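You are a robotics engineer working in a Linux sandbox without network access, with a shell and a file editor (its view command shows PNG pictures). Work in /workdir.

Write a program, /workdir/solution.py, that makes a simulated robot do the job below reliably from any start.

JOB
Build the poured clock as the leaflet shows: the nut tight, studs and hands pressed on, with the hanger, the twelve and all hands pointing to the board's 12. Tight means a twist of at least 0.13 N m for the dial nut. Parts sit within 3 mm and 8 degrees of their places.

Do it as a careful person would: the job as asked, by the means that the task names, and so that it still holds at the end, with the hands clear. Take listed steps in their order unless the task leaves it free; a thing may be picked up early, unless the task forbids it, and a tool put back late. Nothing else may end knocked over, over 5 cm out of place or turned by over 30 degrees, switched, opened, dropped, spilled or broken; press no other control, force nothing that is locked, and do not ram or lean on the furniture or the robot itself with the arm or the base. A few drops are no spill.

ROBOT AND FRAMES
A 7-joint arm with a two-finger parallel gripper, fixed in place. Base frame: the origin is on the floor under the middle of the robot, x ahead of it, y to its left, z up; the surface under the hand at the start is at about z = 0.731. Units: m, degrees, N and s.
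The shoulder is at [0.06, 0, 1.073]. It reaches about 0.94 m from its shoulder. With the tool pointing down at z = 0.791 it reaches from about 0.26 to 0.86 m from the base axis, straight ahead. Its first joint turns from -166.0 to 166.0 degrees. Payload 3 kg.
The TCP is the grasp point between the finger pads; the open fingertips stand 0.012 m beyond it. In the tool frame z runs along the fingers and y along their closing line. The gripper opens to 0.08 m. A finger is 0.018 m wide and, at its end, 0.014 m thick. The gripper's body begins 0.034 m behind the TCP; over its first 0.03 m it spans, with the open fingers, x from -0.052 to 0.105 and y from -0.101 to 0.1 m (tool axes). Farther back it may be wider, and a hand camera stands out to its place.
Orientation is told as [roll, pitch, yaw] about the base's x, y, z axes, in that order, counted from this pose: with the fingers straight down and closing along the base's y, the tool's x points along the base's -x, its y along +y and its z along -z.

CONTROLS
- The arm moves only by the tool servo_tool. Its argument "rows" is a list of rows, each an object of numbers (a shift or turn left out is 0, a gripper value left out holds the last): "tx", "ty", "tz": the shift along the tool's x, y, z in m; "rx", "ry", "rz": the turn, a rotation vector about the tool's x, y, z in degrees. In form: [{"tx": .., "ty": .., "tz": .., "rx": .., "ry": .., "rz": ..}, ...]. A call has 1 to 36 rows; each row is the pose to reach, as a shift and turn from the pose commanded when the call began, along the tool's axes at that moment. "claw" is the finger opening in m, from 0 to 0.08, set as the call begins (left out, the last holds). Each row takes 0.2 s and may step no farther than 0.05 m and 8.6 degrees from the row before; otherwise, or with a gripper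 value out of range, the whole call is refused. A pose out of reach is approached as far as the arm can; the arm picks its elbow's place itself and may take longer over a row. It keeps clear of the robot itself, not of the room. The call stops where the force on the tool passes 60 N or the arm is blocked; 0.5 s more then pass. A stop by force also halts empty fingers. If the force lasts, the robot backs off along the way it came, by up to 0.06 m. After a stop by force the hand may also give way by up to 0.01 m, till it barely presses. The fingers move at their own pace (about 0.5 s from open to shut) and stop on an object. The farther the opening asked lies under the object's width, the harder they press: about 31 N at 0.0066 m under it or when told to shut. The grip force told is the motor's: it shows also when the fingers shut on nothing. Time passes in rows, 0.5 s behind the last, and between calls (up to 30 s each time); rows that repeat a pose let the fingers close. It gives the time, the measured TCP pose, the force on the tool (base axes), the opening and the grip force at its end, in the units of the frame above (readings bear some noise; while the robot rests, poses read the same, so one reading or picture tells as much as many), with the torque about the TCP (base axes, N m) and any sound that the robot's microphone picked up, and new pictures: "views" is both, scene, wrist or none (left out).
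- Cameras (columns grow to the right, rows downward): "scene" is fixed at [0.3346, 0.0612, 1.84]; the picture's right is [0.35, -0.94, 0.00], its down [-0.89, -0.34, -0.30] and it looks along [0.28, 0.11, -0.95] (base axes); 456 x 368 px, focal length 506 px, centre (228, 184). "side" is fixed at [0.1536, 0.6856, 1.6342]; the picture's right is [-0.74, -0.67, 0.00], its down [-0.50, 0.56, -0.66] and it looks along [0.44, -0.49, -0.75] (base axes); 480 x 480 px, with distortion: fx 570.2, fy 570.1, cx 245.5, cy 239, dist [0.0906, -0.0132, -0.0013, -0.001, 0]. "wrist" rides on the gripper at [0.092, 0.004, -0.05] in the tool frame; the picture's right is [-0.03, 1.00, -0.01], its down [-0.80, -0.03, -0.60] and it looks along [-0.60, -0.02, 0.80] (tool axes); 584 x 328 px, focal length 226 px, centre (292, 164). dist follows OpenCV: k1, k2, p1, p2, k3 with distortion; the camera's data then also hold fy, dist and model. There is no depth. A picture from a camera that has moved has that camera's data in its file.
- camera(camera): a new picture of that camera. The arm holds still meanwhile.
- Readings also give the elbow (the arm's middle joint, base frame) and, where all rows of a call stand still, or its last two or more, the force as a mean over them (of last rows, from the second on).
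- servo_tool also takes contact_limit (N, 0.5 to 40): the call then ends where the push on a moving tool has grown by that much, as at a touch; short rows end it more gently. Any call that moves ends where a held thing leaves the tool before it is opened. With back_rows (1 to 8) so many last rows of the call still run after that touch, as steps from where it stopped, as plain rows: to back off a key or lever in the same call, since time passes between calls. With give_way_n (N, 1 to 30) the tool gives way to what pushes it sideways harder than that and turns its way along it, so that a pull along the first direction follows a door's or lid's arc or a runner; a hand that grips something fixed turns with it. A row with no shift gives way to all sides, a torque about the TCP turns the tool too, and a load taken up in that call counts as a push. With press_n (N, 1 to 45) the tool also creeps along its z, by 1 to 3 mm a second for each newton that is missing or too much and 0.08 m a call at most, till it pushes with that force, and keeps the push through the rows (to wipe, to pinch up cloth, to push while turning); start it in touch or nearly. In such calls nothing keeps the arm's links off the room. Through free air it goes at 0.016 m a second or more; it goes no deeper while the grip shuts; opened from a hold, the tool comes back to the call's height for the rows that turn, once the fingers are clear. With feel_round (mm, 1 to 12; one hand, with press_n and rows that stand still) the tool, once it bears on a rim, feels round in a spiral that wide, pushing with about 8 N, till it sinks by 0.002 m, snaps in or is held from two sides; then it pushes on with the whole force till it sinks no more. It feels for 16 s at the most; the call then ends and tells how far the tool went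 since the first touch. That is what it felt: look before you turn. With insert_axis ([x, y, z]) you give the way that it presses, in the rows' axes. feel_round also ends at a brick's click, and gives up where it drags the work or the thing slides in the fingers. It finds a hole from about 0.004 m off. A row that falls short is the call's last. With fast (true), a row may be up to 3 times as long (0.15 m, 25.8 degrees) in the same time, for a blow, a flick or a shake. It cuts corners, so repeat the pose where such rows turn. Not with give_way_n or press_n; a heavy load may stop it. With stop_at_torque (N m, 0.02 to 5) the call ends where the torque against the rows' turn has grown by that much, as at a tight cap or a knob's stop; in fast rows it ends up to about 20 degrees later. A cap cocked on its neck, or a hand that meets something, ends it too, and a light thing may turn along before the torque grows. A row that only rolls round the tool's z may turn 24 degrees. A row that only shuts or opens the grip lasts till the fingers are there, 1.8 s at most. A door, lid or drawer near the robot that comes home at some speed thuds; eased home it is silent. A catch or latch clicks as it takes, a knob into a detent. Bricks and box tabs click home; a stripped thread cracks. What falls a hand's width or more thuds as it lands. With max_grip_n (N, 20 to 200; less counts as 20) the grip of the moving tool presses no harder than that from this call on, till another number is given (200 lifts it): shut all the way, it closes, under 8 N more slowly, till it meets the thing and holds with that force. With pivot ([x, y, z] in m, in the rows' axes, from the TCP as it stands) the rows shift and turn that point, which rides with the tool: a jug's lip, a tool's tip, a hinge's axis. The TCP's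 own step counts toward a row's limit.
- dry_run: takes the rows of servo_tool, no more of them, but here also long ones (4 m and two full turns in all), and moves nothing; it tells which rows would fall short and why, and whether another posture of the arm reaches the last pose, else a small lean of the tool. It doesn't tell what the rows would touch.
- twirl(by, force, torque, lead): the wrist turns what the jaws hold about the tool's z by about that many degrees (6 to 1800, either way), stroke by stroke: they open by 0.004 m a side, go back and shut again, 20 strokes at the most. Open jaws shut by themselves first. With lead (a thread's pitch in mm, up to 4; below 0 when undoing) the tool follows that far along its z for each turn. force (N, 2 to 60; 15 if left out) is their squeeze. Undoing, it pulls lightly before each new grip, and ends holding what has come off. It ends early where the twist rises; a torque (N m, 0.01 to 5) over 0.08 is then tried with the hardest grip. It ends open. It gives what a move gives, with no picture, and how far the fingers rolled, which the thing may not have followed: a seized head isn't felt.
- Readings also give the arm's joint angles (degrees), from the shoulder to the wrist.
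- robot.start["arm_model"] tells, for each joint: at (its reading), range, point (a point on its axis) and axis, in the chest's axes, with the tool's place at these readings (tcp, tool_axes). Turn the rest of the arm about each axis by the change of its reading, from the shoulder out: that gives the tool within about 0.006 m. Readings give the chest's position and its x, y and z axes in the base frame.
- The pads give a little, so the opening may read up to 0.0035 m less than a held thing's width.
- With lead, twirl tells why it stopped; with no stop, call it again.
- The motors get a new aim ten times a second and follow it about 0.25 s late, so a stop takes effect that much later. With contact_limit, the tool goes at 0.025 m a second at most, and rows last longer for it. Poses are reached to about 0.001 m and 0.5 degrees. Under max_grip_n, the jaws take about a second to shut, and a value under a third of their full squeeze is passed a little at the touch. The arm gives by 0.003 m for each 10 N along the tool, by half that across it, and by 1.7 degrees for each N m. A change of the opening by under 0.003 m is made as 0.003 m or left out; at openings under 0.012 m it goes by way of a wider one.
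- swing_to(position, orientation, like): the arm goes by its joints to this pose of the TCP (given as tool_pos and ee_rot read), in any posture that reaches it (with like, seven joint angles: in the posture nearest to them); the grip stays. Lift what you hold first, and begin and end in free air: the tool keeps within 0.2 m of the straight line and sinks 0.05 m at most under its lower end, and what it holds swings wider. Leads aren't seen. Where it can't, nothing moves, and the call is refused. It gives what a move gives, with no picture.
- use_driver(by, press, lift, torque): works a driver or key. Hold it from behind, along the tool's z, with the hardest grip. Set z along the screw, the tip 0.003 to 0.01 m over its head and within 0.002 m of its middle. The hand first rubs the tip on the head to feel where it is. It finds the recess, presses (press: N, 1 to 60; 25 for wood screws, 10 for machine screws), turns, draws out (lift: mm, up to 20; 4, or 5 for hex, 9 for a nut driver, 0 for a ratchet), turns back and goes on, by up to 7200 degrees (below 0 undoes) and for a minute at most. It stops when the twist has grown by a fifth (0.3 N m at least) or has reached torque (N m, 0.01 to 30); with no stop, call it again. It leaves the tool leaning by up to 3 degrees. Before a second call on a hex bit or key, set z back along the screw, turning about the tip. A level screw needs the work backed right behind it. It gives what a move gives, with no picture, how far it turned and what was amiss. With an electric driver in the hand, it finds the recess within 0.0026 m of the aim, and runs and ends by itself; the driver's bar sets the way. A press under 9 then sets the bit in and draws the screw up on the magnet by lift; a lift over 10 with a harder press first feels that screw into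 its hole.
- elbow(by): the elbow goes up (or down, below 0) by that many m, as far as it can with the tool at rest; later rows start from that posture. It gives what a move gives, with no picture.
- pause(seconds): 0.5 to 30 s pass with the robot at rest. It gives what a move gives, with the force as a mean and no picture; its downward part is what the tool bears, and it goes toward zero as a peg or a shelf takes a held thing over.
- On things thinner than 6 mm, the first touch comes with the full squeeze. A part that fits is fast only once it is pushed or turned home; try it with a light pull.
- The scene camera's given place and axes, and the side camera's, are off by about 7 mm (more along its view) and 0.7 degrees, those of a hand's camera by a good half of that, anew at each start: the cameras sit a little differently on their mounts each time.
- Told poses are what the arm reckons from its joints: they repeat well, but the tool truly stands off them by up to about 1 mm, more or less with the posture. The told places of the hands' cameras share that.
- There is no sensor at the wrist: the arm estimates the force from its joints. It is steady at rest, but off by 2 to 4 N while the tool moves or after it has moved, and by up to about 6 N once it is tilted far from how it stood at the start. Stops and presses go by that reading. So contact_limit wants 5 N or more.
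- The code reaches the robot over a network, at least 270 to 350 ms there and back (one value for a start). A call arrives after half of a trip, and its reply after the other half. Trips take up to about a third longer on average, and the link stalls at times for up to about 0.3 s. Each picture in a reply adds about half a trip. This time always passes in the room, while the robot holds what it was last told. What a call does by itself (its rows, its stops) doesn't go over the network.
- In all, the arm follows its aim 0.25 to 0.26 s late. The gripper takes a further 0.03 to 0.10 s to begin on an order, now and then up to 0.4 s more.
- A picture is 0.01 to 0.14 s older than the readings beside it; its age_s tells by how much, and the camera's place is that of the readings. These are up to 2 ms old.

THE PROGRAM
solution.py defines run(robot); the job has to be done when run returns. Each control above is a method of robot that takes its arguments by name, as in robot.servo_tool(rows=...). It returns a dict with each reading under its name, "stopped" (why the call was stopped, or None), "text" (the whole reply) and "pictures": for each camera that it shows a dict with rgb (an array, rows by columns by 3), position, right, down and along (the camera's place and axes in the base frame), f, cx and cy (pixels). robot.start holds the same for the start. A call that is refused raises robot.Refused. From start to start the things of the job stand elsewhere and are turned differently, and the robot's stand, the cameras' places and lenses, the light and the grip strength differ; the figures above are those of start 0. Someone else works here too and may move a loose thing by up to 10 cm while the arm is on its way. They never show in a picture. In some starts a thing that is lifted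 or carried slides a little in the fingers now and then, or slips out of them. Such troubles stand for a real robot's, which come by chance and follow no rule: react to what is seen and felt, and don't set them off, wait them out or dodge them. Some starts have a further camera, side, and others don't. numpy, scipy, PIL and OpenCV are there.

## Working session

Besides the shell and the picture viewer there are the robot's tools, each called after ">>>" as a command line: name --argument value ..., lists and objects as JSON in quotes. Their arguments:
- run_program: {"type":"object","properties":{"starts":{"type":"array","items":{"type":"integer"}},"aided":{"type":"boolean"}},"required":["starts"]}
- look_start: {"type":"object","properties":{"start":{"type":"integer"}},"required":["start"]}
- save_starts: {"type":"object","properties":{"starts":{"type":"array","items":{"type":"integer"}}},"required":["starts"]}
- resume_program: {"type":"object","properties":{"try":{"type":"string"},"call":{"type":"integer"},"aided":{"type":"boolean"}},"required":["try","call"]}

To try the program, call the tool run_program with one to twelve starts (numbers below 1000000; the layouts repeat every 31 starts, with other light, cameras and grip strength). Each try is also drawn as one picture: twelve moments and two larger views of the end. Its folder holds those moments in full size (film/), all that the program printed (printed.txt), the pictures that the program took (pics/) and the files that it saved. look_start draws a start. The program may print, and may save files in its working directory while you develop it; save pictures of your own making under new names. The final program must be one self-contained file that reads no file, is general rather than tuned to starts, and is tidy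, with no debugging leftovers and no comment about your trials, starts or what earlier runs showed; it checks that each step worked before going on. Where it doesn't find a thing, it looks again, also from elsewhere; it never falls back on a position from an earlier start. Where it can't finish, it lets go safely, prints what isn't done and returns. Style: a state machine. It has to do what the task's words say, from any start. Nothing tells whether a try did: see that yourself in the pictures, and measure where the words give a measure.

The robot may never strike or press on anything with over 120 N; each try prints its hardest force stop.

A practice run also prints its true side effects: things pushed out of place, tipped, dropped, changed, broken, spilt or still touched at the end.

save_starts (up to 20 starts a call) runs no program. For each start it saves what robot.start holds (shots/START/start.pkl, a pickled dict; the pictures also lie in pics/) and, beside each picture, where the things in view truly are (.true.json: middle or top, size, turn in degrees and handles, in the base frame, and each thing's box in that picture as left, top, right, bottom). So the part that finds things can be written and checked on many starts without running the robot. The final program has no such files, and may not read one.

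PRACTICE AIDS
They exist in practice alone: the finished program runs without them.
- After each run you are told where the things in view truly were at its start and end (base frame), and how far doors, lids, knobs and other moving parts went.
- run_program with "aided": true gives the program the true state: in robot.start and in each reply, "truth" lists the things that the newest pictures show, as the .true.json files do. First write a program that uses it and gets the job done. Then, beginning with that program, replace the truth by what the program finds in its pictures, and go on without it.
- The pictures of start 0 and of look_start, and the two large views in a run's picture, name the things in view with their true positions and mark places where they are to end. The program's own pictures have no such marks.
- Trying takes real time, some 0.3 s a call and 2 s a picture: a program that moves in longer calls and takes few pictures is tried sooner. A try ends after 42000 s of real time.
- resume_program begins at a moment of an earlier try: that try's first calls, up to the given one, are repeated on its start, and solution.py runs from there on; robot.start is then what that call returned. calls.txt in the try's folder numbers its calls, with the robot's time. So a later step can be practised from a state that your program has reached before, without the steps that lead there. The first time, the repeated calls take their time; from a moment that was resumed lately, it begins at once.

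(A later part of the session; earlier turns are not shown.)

View /workdir/runs/073_start101/film.png

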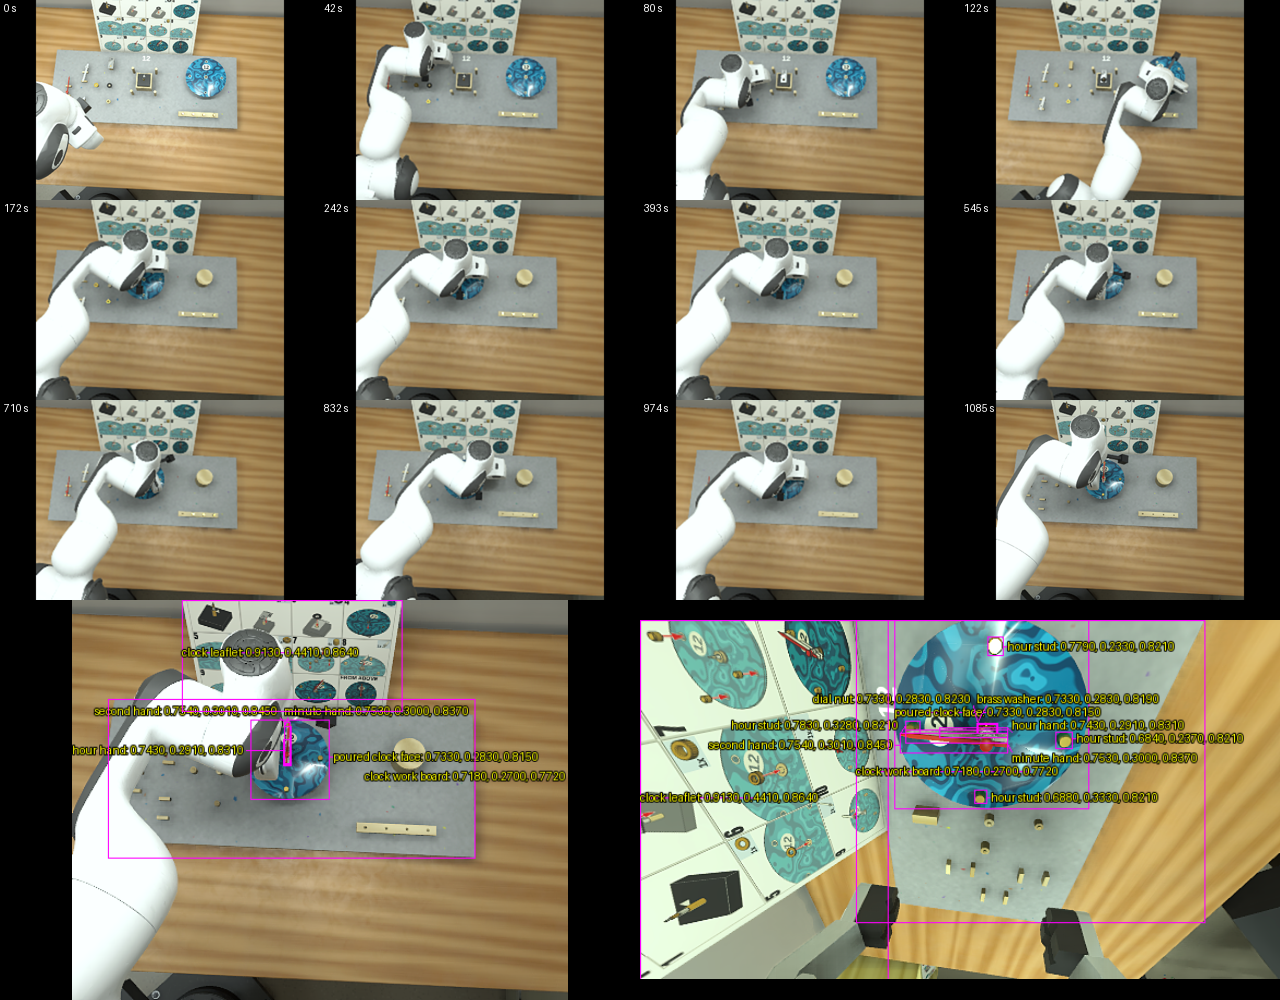

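>>> run_program --starts '[102,103,104,105,106,107,108,109,110,111]'

```text
start 102: the program ran to its end; ended at 1077 s after 582 calls; force stops 0; side effects: none; picture: runs/074_start102/film.png
truly, at the start (base frame, m): clock hanger middle [0.791, -0.013, 0.773], turned -86.0 degrees; rubber washer middle [0.686, -0.02, 0.771], turned -86.0 degrees; poured clock face middle [0.762, -0.429, 0.81], turned -103.0 degrees; brass washer middle [0.682, 0.037, 0.771], turned -92.0 degrees; dial nut middle [0.616, -0.025, 0.769], turned 105.0 degrees; hour stud middle [0.597, -0.353, 0.769], turned 18.0 degrees; hour stud middle [0.6, -0.398, 0.769], turned 179.0 degrees; hour stud middle [0.602, -0.443, 0.769], turned 19.0 degrees; hour stud middle [0.605, -0.488, 0.769], turned 42.0 degrees; hour hand middle [0.596, 0.093, 0.771], turned 111.0 degrees; minute hand middle [0.735, 0.098, 0.771], turned -86.0 degrees; second hand middle [0.665, 0.161, 0.773], turned -86.0 degrees
truly, at the end (base frame, m): poured clock face middle [0.715, -0.173, 0.825], turned -90.0 degrees; brass washer middle [0.715, -0.173, 0.828], turned -99.0 degrees; dial nut middle [0.715, -0.173, 0.832], turned -45.0 degrees; hour stud middle [0.784, -0.174, 0.83], turned 20.0 degrees; hour stud middle [0.715, -0.241, 0.83], turned 177.0 degrees; hour stud middle [0.647, -0.173, 0.83], turned 20.0 degrees; hour stud middle [0.716, -0.105, 0.83], turned 42.0 degrees; hour hand middle [0.729, -0.172, 0.84], turned -86.0 degrees; minute hand middle [0.742, -0.172, 0.847], turned -88.0 degrees; second hand middle [0.744, -0.171, 0.855], turned -86.0 degrees; clock work board middle [0.696, -0.173, 0.781], turned -86.0 degrees; clock leaflet middle [0.955, -0.157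, 0.872], turned -86.0 degrees
hanger: fitted
rubber washer: fitted
face: fitted
brass washer: fitted
dial nut: fitted
stud at 12, grip: the fingers met something on their way down
stud at 12: fitted
stud at 6: fitted
stud at 3: fitted
stud at 9: fitted
hour hand: fitted
minute hand: fitted
second hand: fitted
The clock is built.

start 103: the program ran to its end; ended at 892 s after 482 calls; force stops 0; side effects: none; picture: runs/074_start103/film.png
truly, at the start (base frame, m): clock hanger middle [0.692, 0.551, 0.757], turned -51.0 degrees; rubber washer middle [0.612, 0.486, 0.755], turned -51.0 degrees; poured clock face middle [0.905, 0.202, 0.794], turned 135.0 degrees; brass washer middle [0.578, 0.53, 0.755], turned -54.0 degrees; dial nut middle [0.557, 0.441, 0.753], turned 119.0 degrees; hour stud middle [0.73, 0.168, 0.753], turned 52.0 degrees; hour stud middle [0.758, 0.134, 0.753], turned -145.0 degrees; hour stud middle [0.786, 0.099, 0.753], turned -128.0 degrees; hour stud middle [0.814, 0.065, 0.753], turned 66.0 degrees; hour hand middle [0.48, 0.522, 0.755], turned -22.0 degrees; minute hand middle [0.583, 0.608, 0.755], turned -51.0 degrees; second hand middle [0.492, 0.619, 0.756], turned -51.0 degrees
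truly, at the end (base frame, m): clock hanger middle [0.737, 0.39, 0.795], turned -53.0 degrees; rubber washer middle [0.723, 0.379, 0.804], turned -70.0 degrees; poured clock face middle [0.723, 0.379, 0.808], turned -53.0 degrees; brass washer middle [0.722, 0.379, 0.811], turned -60.0 degrees; dial nut middle [0.723, 0.38, 0.815], turned 32.0 degrees; hour stud middle [0.776, 0.419, 0.813], turned -172.0 degrees; hour stud middle [0.763, 0.325, 0.813], turned -147.0 degrees; hour stud middle [0.669, 0.339, 0.813], turned -127.0 degrees; hour stud middle [0.683, 0.433, 0.813], turned 67.0 degrees; hour hand middle [0.734, 0.387, 0.823], turned -55.0 degrees; minute hand middle [0.743, 0.396, 0.83], turned -51.0 degrees; second hand middle [0.745, 0.397, 0.838], turned -51.0 degrees; clock movement middle [0.723, 0.38, 0.812], turned -51.0 degrees; clock work board middle [0.708, 0.368, 0.764], turned -51.0 degrees; clock leaflet middle [0.909, 0.532, 0.856], turned -51.0 degrees
hanger: fitted
rubber washer: fitted
face: fitted
brass washer: fitted
dial nut: fitted
stud at 12: fitted
stud at 6: fitted
stud at 3: fitted
stud at 9: fitted
hour hand: fitted
minute hand: fitted
second hand: fitted
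The clock is built.

start 104: the program ran to its end; ended at 955 s after 527 calls; force stops 0; side effects: none; picture: runs/074_start104/film.png
truly, at the start (base frame, m): clock hanger middle [0.15, 0.771, 0.76], turned -3.0 degrees; rubber washer middle [0.144, 0.664, 0.758], turned -3.0 degrees; poured clock face middle [0.568, 0.683, 0.798], turned 166.0 degrees; brass washer middle [0.085, 0.668, 0.758], turned 161.0 degrees; dial nut middle [0.14, 0.592, 0.756], turned -178.0 degrees; hour stud middle [0.471, 0.531, 0.756], turned -83.0 degrees; hour stud middle [0.517, 0.528, 0.756], turned -123.0 degrees; hour stud middle [0.563, 0.526, 0.756], turned 26.0 degrees; hour stud middle [0.609, 0.523, 0.756], turned 88.0 degrees; hour hand middle [0.022, 0.589, 0.758], turned -10.0 degrees; minute hand middle [0.026, 0.724, 0.758], turned -176.0 degrees; second hand middle [-0.043, 0.666, 0.76], turned -3.0 degrees; clock movement middle [0.302, 0.674, 0.817], turned -3.0 degrees; clock work board middle [0.301, 0.655, 0.768], turned -3.0 degrees
truly, at the end (base frame, m): clock hanger middle [0.303, 0.694, 0.799], turned -2.0 degrees; rubber washer middle [0.303, 0.674, 0.809], turned 7.0 degrees; poured clock face middle [0.303, 0.675, 0.813], turned -5.0 degrees; brass washer middle [0.303, 0.674, 0.817], turned 148.0 degrees; dial nut middle [0.303, 0.675, 0.821], turned 166.0 degrees; hour stud middle [0.309, 0.744, 0.819], turned -82.0 degrees; hour stud middle [0.373, 0.669, 0.819], turned -122.0 degrees; hour stud middle [0.297, 0.605, 0.819], turned 26.0 degrees; hour stud middle [0.234, 0.681, 0.819], turned 89.0 degrees; hour hand middle [0.303, 0.689, 0.829], turned -2.0 degrees; minute hand middle [0.305, 0.702, 0.836],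 turned -4.0 degrees; second hand middle [0.304, 0.704, 0.844], turned -3.0 degrees; clock movement middle [0.303, 0.675, 0.817], turned -3.0 degrees; clock work board middle [0.301, 0.655, 0.768], turned -3.0 degrees; clock leaflet middle [0.337, 0.929, 0.858], turned -3.0 degrees
hanger: fitted
rubber washer: fitted
face: fitted
brass washer: fitted
dial nut: fitted
stud at 12: fitted
stud at 6: fitted
stud at 3: fitted
stud at 9: fitted
hour hand: fitted
minute hand: fitted
second hand: fitted
The clock is built.

start 105: the program ran to its end; ended at 882 s after 489 calls; force stops 0; side effects: none; picture: runs/074_start105/film.png
truly, at the start (base frame, m): clock hanger middle [0.466, 0.729, 0.762], turned -46.0 degrees; rubber washer middle [0.389, 0.655, 0.761], turned -46.0 degrees; poured clock face middle [0.718, 0.385, 0.801], turned -55.0 degrees; brass washer middle [0.348, 0.697, 0.76], turned -44.0 degrees; dial nut middle [0.335, 0.603, 0.759], turned 126.0 degrees; hour stud middle [0.538, 0.335, 0.758], turned 3.0 degrees; hour stud middle [0.57, 0.302, 0.758], turned 131.0 degrees; hour stud middle [0.602, 0.269, 0.758], turned -111.0 degrees; hour stud middle [0.633, 0.235, 0.758], turned 46.0 degrees; hour hand middle [0.241, 0.684, 0.76], turned 120.0 degrees; minute hand middle [0.351, 0.78, 0.76], turned -27.0 degrees; second hand middle [0.253, 0.783, 0.762], turned -46.0 degrees
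truly, at the end (base frame, m): clock hanger middle [0.525, 0.569, 0.802], turned -46.0 degrees; rubber washer middle [0.512, 0.555, 0.811], turned -32.0 degrees; poured clock face middle [0.513, 0.555, 0.815], turned -44.0 degrees; brass washer middle [0.513, 0.554, 0.819], turned -47.0 degrees; dial nut middle [0.512, 0.555, 0.823], turned -126.0 degrees; hour stud middle [0.562, 0.605, 0.821], turned 6.0 degrees; hour stud middle [0.563, 0.506, 0.821], turned 131.0 degrees; hour stud middle [0.464, 0.505, 0.821], turned -111.0 degrees; hour stud middle [0.463, 0.604, 0.821], turned 46.0 degrees; hour hand middle [0.522, 0.565, 0.831], turned -46.0 degrees; minute hand middle [0.532, 0.574, 0.838], turned -45.0 degrees; second hand middle [0.533, 0.575, 0.846], turned -46.0 degrees; clock movement middle [0.512, 0.555, 0.819], turned -46.0 degrees; clock work board middle [0.497, 0.541, 0.77], turned -46.0 degrees; clock leaflet middle [0.705, 0.72, 0.861], turned -46.0 degrees
hanger: fitted
rubber washer: fitted
face: fitted
brass washer: fitted
dial nut: fitted
stud at 12: fitted
stud at 6: fitted
stud at 3: fitted
stud at 9: fitted
hour hand: fitted
minute hand: fitted
second hand: fitted
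The clock is built.

start 106: the program ran to its end; ended at 824 s after 461 calls; force stops 0; side effects: none; picture: runs/074_start106/film.png
truly, at the start (base frame, m): clock hanger middle [0.629, 0.622, 0.758], turned -45.0 degrees; rubber washer middle [0.558, 0.551, 0.756], turned -45.0 degrees; poured clock face middle [0.874, 0.307, 0.794], turned -51.0 degrees; brass washer middle [0.517, 0.59, 0.756], turned 144.0 degrees; dial nut middle [0.509, 0.501, 0.754], turned 138.0 degrees; hour stud middle [0.707, 0.254, 0.754], turned 150.0 degrees; hour stud middle [0.738, 0.223, 0.754], turned -179.0 degrees; hour stud middle [0.769, 0.193, 0.754], turned 9.0 degrees; hour stud middle [0.8, 0.162, 0.754], turned -142.0 degrees; hour hand middle [0.422, 0.567, 0.756], turned 143.0 degrees; minute hand middle [0.518, 0.672, 0.756], turned -26.0 degrees; second hand middle [0.426, 0.667, 0.757], turned -45.0 degrees
truly, at the end (base frame, m): clock hanger middle [0.689, 0.472, 0.795], turned -46.0 degrees; rubber washer middle [0.676, 0.46, 0.804], turned -57.0 degrees; poured clock face middle [0.676, 0.46, 0.808], turned -45.0 degrees; brass washer middle [0.676, 0.46, 0.811], turned 154.0 degrees; dial nut middle [0.676, 0.46, 0.815], turned 60.0 degrees; hour stud middle [0.723, 0.506, 0.813], turned -60.0 degrees; hour stud middle [0.723, 0.413, 0.813], turned -179.0 degrees; hour stud middle [0.63, 0.413, 0.813], turned 9.0 degrees; hour stud middle [0.63, 0.506, 0.813], turned -142.0 degrees; hour hand middle [0.686, 0.469, 0.823], turned -45.0 degrees; minute hand middle [0.695, 0.478, 0.829], turned -45.0 degrees; second hand middle [0.696, 0.48, 0.837], turned -45.0 degrees; clock movement middle [0.676, 0.46, 0.812], turned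 -45.0 degrees; clock work board middle [0.663, 0.447, 0.765], turned -45.0 degrees; clock leaflet middle [0.846, 0.632, 0.858], turned -45.0 degrees
hanger: fitted
rubber washer: fitted
face: fitted
brass washer: fitted
dial nut: fitted
stud at 12: fitted
stud at 6: fitted
stud at 3: fitted
stud at 9: fitted
hour hand: fitted
minute hand: fitted
second hand: fitted
The clock is built.

start 107: the program ran to its end; ended at 1758 s after 789 calls; force stops 0; side effects: none; picture: runs/074_start107/film.png
truly, at the start (base frame, m): clock hanger middle [0.496, 0.672, 0.764], turned -37.0 degrees; rubber washer middle [0.43, 0.586, 0.762], turned -37.0 degrees; poured clock face middle [0.806, 0.362, 0.803], turned 148.0 degrees; brass washer middle [0.383, 0.622, 0.762], turned -57.0 degrees; dial nut middle [0.386, 0.527, 0.76], turned -45.0 degrees; hour stud middle [0.63, 0.289, 0.76], turned 34.0 degrees; hour stud middle [0.667, 0.261, 0.76], turned 130.0 degrees; hour stud middle [0.704, 0.233, 0.76], turned 180.0 degrees; hour stud middle [0.742, 0.204, 0.76], turned -110.0 degrees; hour hand middle [0.285, 0.59, 0.762], turned -24.0 degrees; minute hand middle [0.37, 0.704, 0.762], turned -37.0 degrees; second hand middle [0.274, 0.692, 0.764], turned -37.0 degrees
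truly, at the end (base frame, m): poured clock face middle [0.571, 0.506, 0.818], turned -38.0 degrees; brass washer middle [0.57, 0.505, 0.822], turned -59.0 degrees; dial nut middle [0.571, 0.506, 0.826], turned 176.0 degrees; hour stud middle [0.615, 0.562, 0.824], turned 33.0 degrees; hour stud middle [0.627, 0.462, 0.824], turned 130.0 degrees; hour stud middle [0.527, 0.45, 0.824], turned 178.0 degrees; hour stud middle [0.515, 0.55, 0.824], turned -111.0 degrees; hour hand middle [0.579, 0.517, 0.834], turned -38.0 degrees; minute hand middle [0.588, 0.528, 0.838], turned 142.0 degrees; second hand middle [0.589, 0.53, 0.849], turned -37.0 degrees; clock work board middle [0.558, 0.49, 0.772], turned -37.0 degrees; clock leaflet middle [0.734, 0.698, 0.862], turned -37.0 degrees
hanger: fitted
rubber washer: fitted
face: fitted
brass washer: fitted
dial nut: fitted
stud at 12: fitted
stud at 6: fitted
stud at 3: fitted
stud at 9: fitted
hour hand: fitted
minute hand, carry: a move was stopped in row 11: the held thing left the tool; the commanded pose is now the measured one
minute hand: fitted
second hand: fitted
Not done: minute hand (not heard to snap home)

start 108: the program ran to its end; ended at 981 s after 551 calls; force stops 0; side effects: none; picture: runs/074_start108/film.png
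truly, at the start (base frame, m): clock hanger middle [0.617, 0.583, 0.763], turned -37.0 degrees; rubber washer middle [0.554, 0.5, 0.761], turned -37.0 degrees; poured clock face middle [0.906, 0.292, 0.8], turned 117.0 degrees; brass washer middle [0.507, 0.535, 0.76], turned 161.0 degrees; dial nut middle [0.512, 0.445, 0.759], turned -39.0 degrees; hour stud middle [0.745, 0.217, 0.758], turned -134.0 degrees; hour stud middle [0.781, 0.19, 0.758], turned -173.0 degrees; hour stud middle [0.817, 0.163, 0.758], turned 7.0 degrees; hour stud middle [0.852, 0.135, 0.758], turned -146.0 degrees; hour hand middle [0.412, 0.502, 0.761], turned 154.0 degrees; minute hand middle [0.497, 0.614, 0.761], turned -37.0 degrees; second hand middle [0.404, 0.603, 0.762], turned -37.0 degrees
truly, at the end (base frame, m): clock hanger middle [0.698, 0.438, 0.801], turned -36.0 degrees; rubber washer middle [0.688, 0.423, 0.81], turned -45.0 degrees; poured clock face middle [0.688, 0.424, 0.814], turned -33.0 degrees; brass washer middle [0.688, 0.424, 0.817], turned 161.0 degrees; dial nut middle [0.687, 0.424, 0.821], turned -144.0 degrees; hour stud middle [0.725, 0.48, 0.819], turned 5.0 degrees; hour stud middle [0.744, 0.387, 0.819], turned -169.0 degrees; hour stud middle [0.651, 0.367, 0.819], turned 11.0 degrees; hour stud middle [0.631, 0.461, 0.819], turned 113.0 degrees; hour hand middle [0.695, 0.434, 0.829], turned -38.0 degrees; minute hand middle [0.704, 0.445, 0.836], turned -38.0 degrees; second hand middle [0.705, 0.446, 0.844], turned -38.0 degrees; clock movement middle [0.687, 0.424, 0.818], turned -38.0 degrees; clock work board middle [0.676, 0.408, 0.77], turned -37.0 degrees; clock leaflet middle [0.815, 0.636, 0.862], turned -37.0 degrees
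hanger: fitted
rubber washer: fitted
face: fitted
brass washer: fitted
dial nut: fitted
stud at 12: fitted
stud at 6: fitted
stud at 3: fitted
stud at 9: fitted
hour hand: fitted
minute hand: fitted
second hand: fitted
The clock is built.

start 109: the program ran to its end; ended at 927 s after 500 calls; force stops 0; side effects: none; picture: runs/074_start109/film.png
truly, at the start (base frame, m): clock hanger middle [0.19, 0.771, 0.768], turned -8.0 degrees; rubber washer middle [0.177, 0.67, 0.766], turned -8.0 degrees; poured clock face middle [0.585, 0.66, 0.804], turned 153.0 degrees; brass washer middle [0.121, 0.678, 0.766], turned 159.0 degrees; dial nut middle [0.166, 0.6, 0.764], turned 6.0 degrees; hour stud middle [0.478, 0.521, 0.764], turned 98.0 degrees; hour stud middle [0.521, 0.515, 0.764], turned 21.0 degrees; hour stud middle [0.565, 0.509, 0.764], turned 175.0 degrees; hour stud middle [0.608, 0.503, 0.764], turned 1.0 degrees; hour hand middle [0.052, 0.605, 0.766], turned -18.0 degrees; minute hand middle [0.071, 0.74, 0.766], turned -24.0 degrees; second hand middle [-0.001, 0.685, 0.767], turned -8.0 degrees
truly, at the end (base frame, m): clock hanger middle [0.331, 0.686, 0.805], turned -9.0 degrees; rubber washer middle [0.328, 0.668, 0.814], turned -27.0 degrees; poured clock face middle [0.328, 0.668, 0.818], turned -10.0 degrees; brass washer middle [0.328, 0.668, 0.822], turned 149.0 degrees; dial nut middle [0.328, 0.668, 0.826], turned -133.0 degrees; hour stud middle [0.339, 0.734, 0.824], turned 98.0 degrees; hour stud middle [0.394, 0.657, 0.824], turned 21.0 degrees; hour stud middle [0.317, 0.603, 0.824], turned 178.0 degrees; hour stud middle [0.263, 0.68, 0.824], turned 4.0 degrees; hour hand middle [0.33, 0.681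, 0.834], turned -7.0 degrees; minute hand middle [0.331, 0.694, 0.84], turned -8.0 degrees; second hand middle [0.332, 0.696, 0.848], turned -8.0 degrees; clock movement middle [0.328, 0.668, 0.823], turned -8.0 degrees; clock work board middle [0.325, 0.649, 0.775], turned -8.0 degrees; clock leaflet middle [0.368, 0.908, 0.868], turned -8.0 degrees
hanger: fitted
rubber washer: fitted
face: fitted
brass washer: fitted
dial nut: fitted
stud at 12: fitted
stud at 6: fitted
stud at 3: fitted
stud at 9: fitted
hour hand: fitted
minute hand: fitted
second hand: fitted
The clock is built.

start 110: the program ran to its end; ended at 1015 s after 537 calls; force stops 0; side effects: none; picture: runs/074_start110/film.png
truly, at the start (base frame, m): clock hanger middle [0.759, 0.332, 0.762], turned -54.0 degrees; rubber washer middle [0.673, 0.27, 0.76], turned -54.0 degrees; poured clock face middle [0.961, -0.037, 0.8], turned -57.0 degrees; brass washer middle [0.639, 0.317, 0.76], turned 132.0 degrees; dial nut middle [0.615, 0.226, 0.758], turned -64.0 degrees; hour stud middle [0.776, -0.063, 0.758], turned -67.0 degrees; hour stud middle [0.803, -0.1, 0.758], turned -50.0 degrees; hour stud middle [0.829, -0.137, 0.758], turned -180.0 degrees; hour stud middle [0.856, -0.174, 0.758], turned -155.0 degrees; hour hand middle [0.535, 0.318, 0.76], turned 106.0 degrees; minute hand middle [0.651, 0.398, 0.76], turned -54.0 degrees; second hand middle [0.557, 0.414, 0.761], turned -54.0 degrees
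truly, at the end (base frame, m): poured clock face middle [0.778, 0.155, 0.814], turned -55.0 degrees; dial nut middle [0.778, 0.155, 0.822], turned 97.0 degrees; hour stud middle [0.738, 0.211, 0.82], turned 24.0 degrees; hour stud middle [0.834, 0.195, 0.82], turned 46.0 degrees; hour stud middle [0.722, 0.115, 0.82], turned -177.0 degrees; hour stud middle [0.818, 0.099, 0.82], turned 99.0 degrees; hour hand middle [0.789, 0.163, 0.83], turned -55.0 degrees; minute hand middle [0.8, 0.172, 0.837], turned -52.0 degrees; second hand middle [0.802, 0.172, 0.845], turned -54.0 degrees; clock movement middle [0.778, 0.155, 0.818], turned -54.0 degrees; clock work board middle [0.762, 0.144, 0.77], turned -54.0 degrees; clock leaflet middle [0.976, 0.297, 0.861], turned -54.0 degrees
hanger: fitted
rubber washer: fitted
face: fitted
brass washer: fitted
dial nut: fitted
stud at 12, carry: a move was stopped in row 10: the held thing left the tool; the commanded pose is now the measured one
stud at 9: fitted
stud at 12: fitted
stud at 6: fitted
stud at 3: fitted
hour hand: fitted
minute hand: fitted
second hand: fitted
The clock is built.

start 111: the program ran to its end; ended at 841 s after 478 calls; force stops 0; side effects: none; picture: runs/074_start111/film.png
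truly, at the start (base frame, m): clock hanger middle [0.759, 0.009, 0.754], turned -89.0 degrees; rubber washer middle [0.659, 0.007, 0.752], turned -89.0 degrees; poured clock face middle [0.712, -0.387, 0.79], turned 105.0 degrees; brass washer middle [0.659, 0.062, 0.752], turned 84.0 degrees; dial nut middle [0.588, 0.006, 0.75], turned 86.0 degrees; hour stud middle [0.557, -0.309, 0.75], turned -129.0 degrees; hour stud middle [0.557, -0.352, 0.75], turned 117.0 degrees; hour stud middle [0.558, -0.395, 0.75], turned 163.0 degrees; hour stud middle [0.559, -0.439, 0.75], turned 116.0 degrees; hour hand middle [0.578, 0.115, 0.752], turned 82.0 degrees; minute hand middle [0.71, 0.121, 0.752], turned -68.0 degrees; second hand middle [0.647, 0.183, 0.753], turned -89.0 degrees; clock movement middle [0.679, -0.14, 0.807], turned -89.0 degrees
truly, at the end (base frame, m): clock hanger middle [0.697, -0.141, 0.791], turned -89.0 degrees; rubber washer middle [0.68, -0.14, 0.8], turned -107.0 degrees; poured clock face middle [0.68, -0.141, 0.804], turned -88.0 degrees; brass washer middle [0.679, -0.141, 0.807], turned 75.0 degrees; dial nut middle [0.679, -0.141, 0.811], turned -38.0 degrees; hour stud middle [0.746, -0.139, 0.809], turned -127.0 degrees; hour stud middle [0.682, -0.207, 0.809], turned 118.0 degrees; hour stud middle [0.614, -0.143, 0.809], turned 163.0 degrees; hour stud middle [0.678, -0.076, 0.809], turned 117.0 degrees; hour hand middle [0.692, -0.14, 0.818], turned -88.0 degrees; minute hand middle [0.705, -0.141, 0.825], turned -90.0 degrees; second hand middle [0.707, -0.141, 0.832], turned -90.0 degrees; clock movement middle [0.679, -0.141, 0.807], turned -89.0 degrees; clock work board middle [0.661, -0.141, 0.761], turned -89.0 degrees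; clock leaflet middle [0.92, -0.137, 0.854], turned -89.0 degrees
hanger: fitted
rubber washer: fitted
face: fitted
brass washer: fitted
dial nut: fitted
stud at 12: fitted
stud at 6: fitted
stud at 3: fitted
stud at 9: fitted
hour hand: fitted
minute hand: fitted
second hand: fitted
The clock is built.
```

```bash
cd /workdir/runs; head -5 074_start107/calls.txt | cut -c1-300; grep -n "left the tool" 074_start107/calls.txt | cut -c1-300; ls 074_start107/pics | wc -l; for r in 073_start10* 074_start1*; do echo $r $(grep -c twirl $r/calls.txt); done
```

```text
1 6.8 s servo_tool
2 7.2 s camera
3 10.8 s servo_tool
4 11.2 s camera
5 14.7 s servo_tool
226
073_start100 0
073_start101 0
074_start102 0
074_start103 0
074_start104 0
074_start105 0
074_start106 0
074_start107 0
074_start108 0
074_start109 0
074_start110 0
074_start111 0
```

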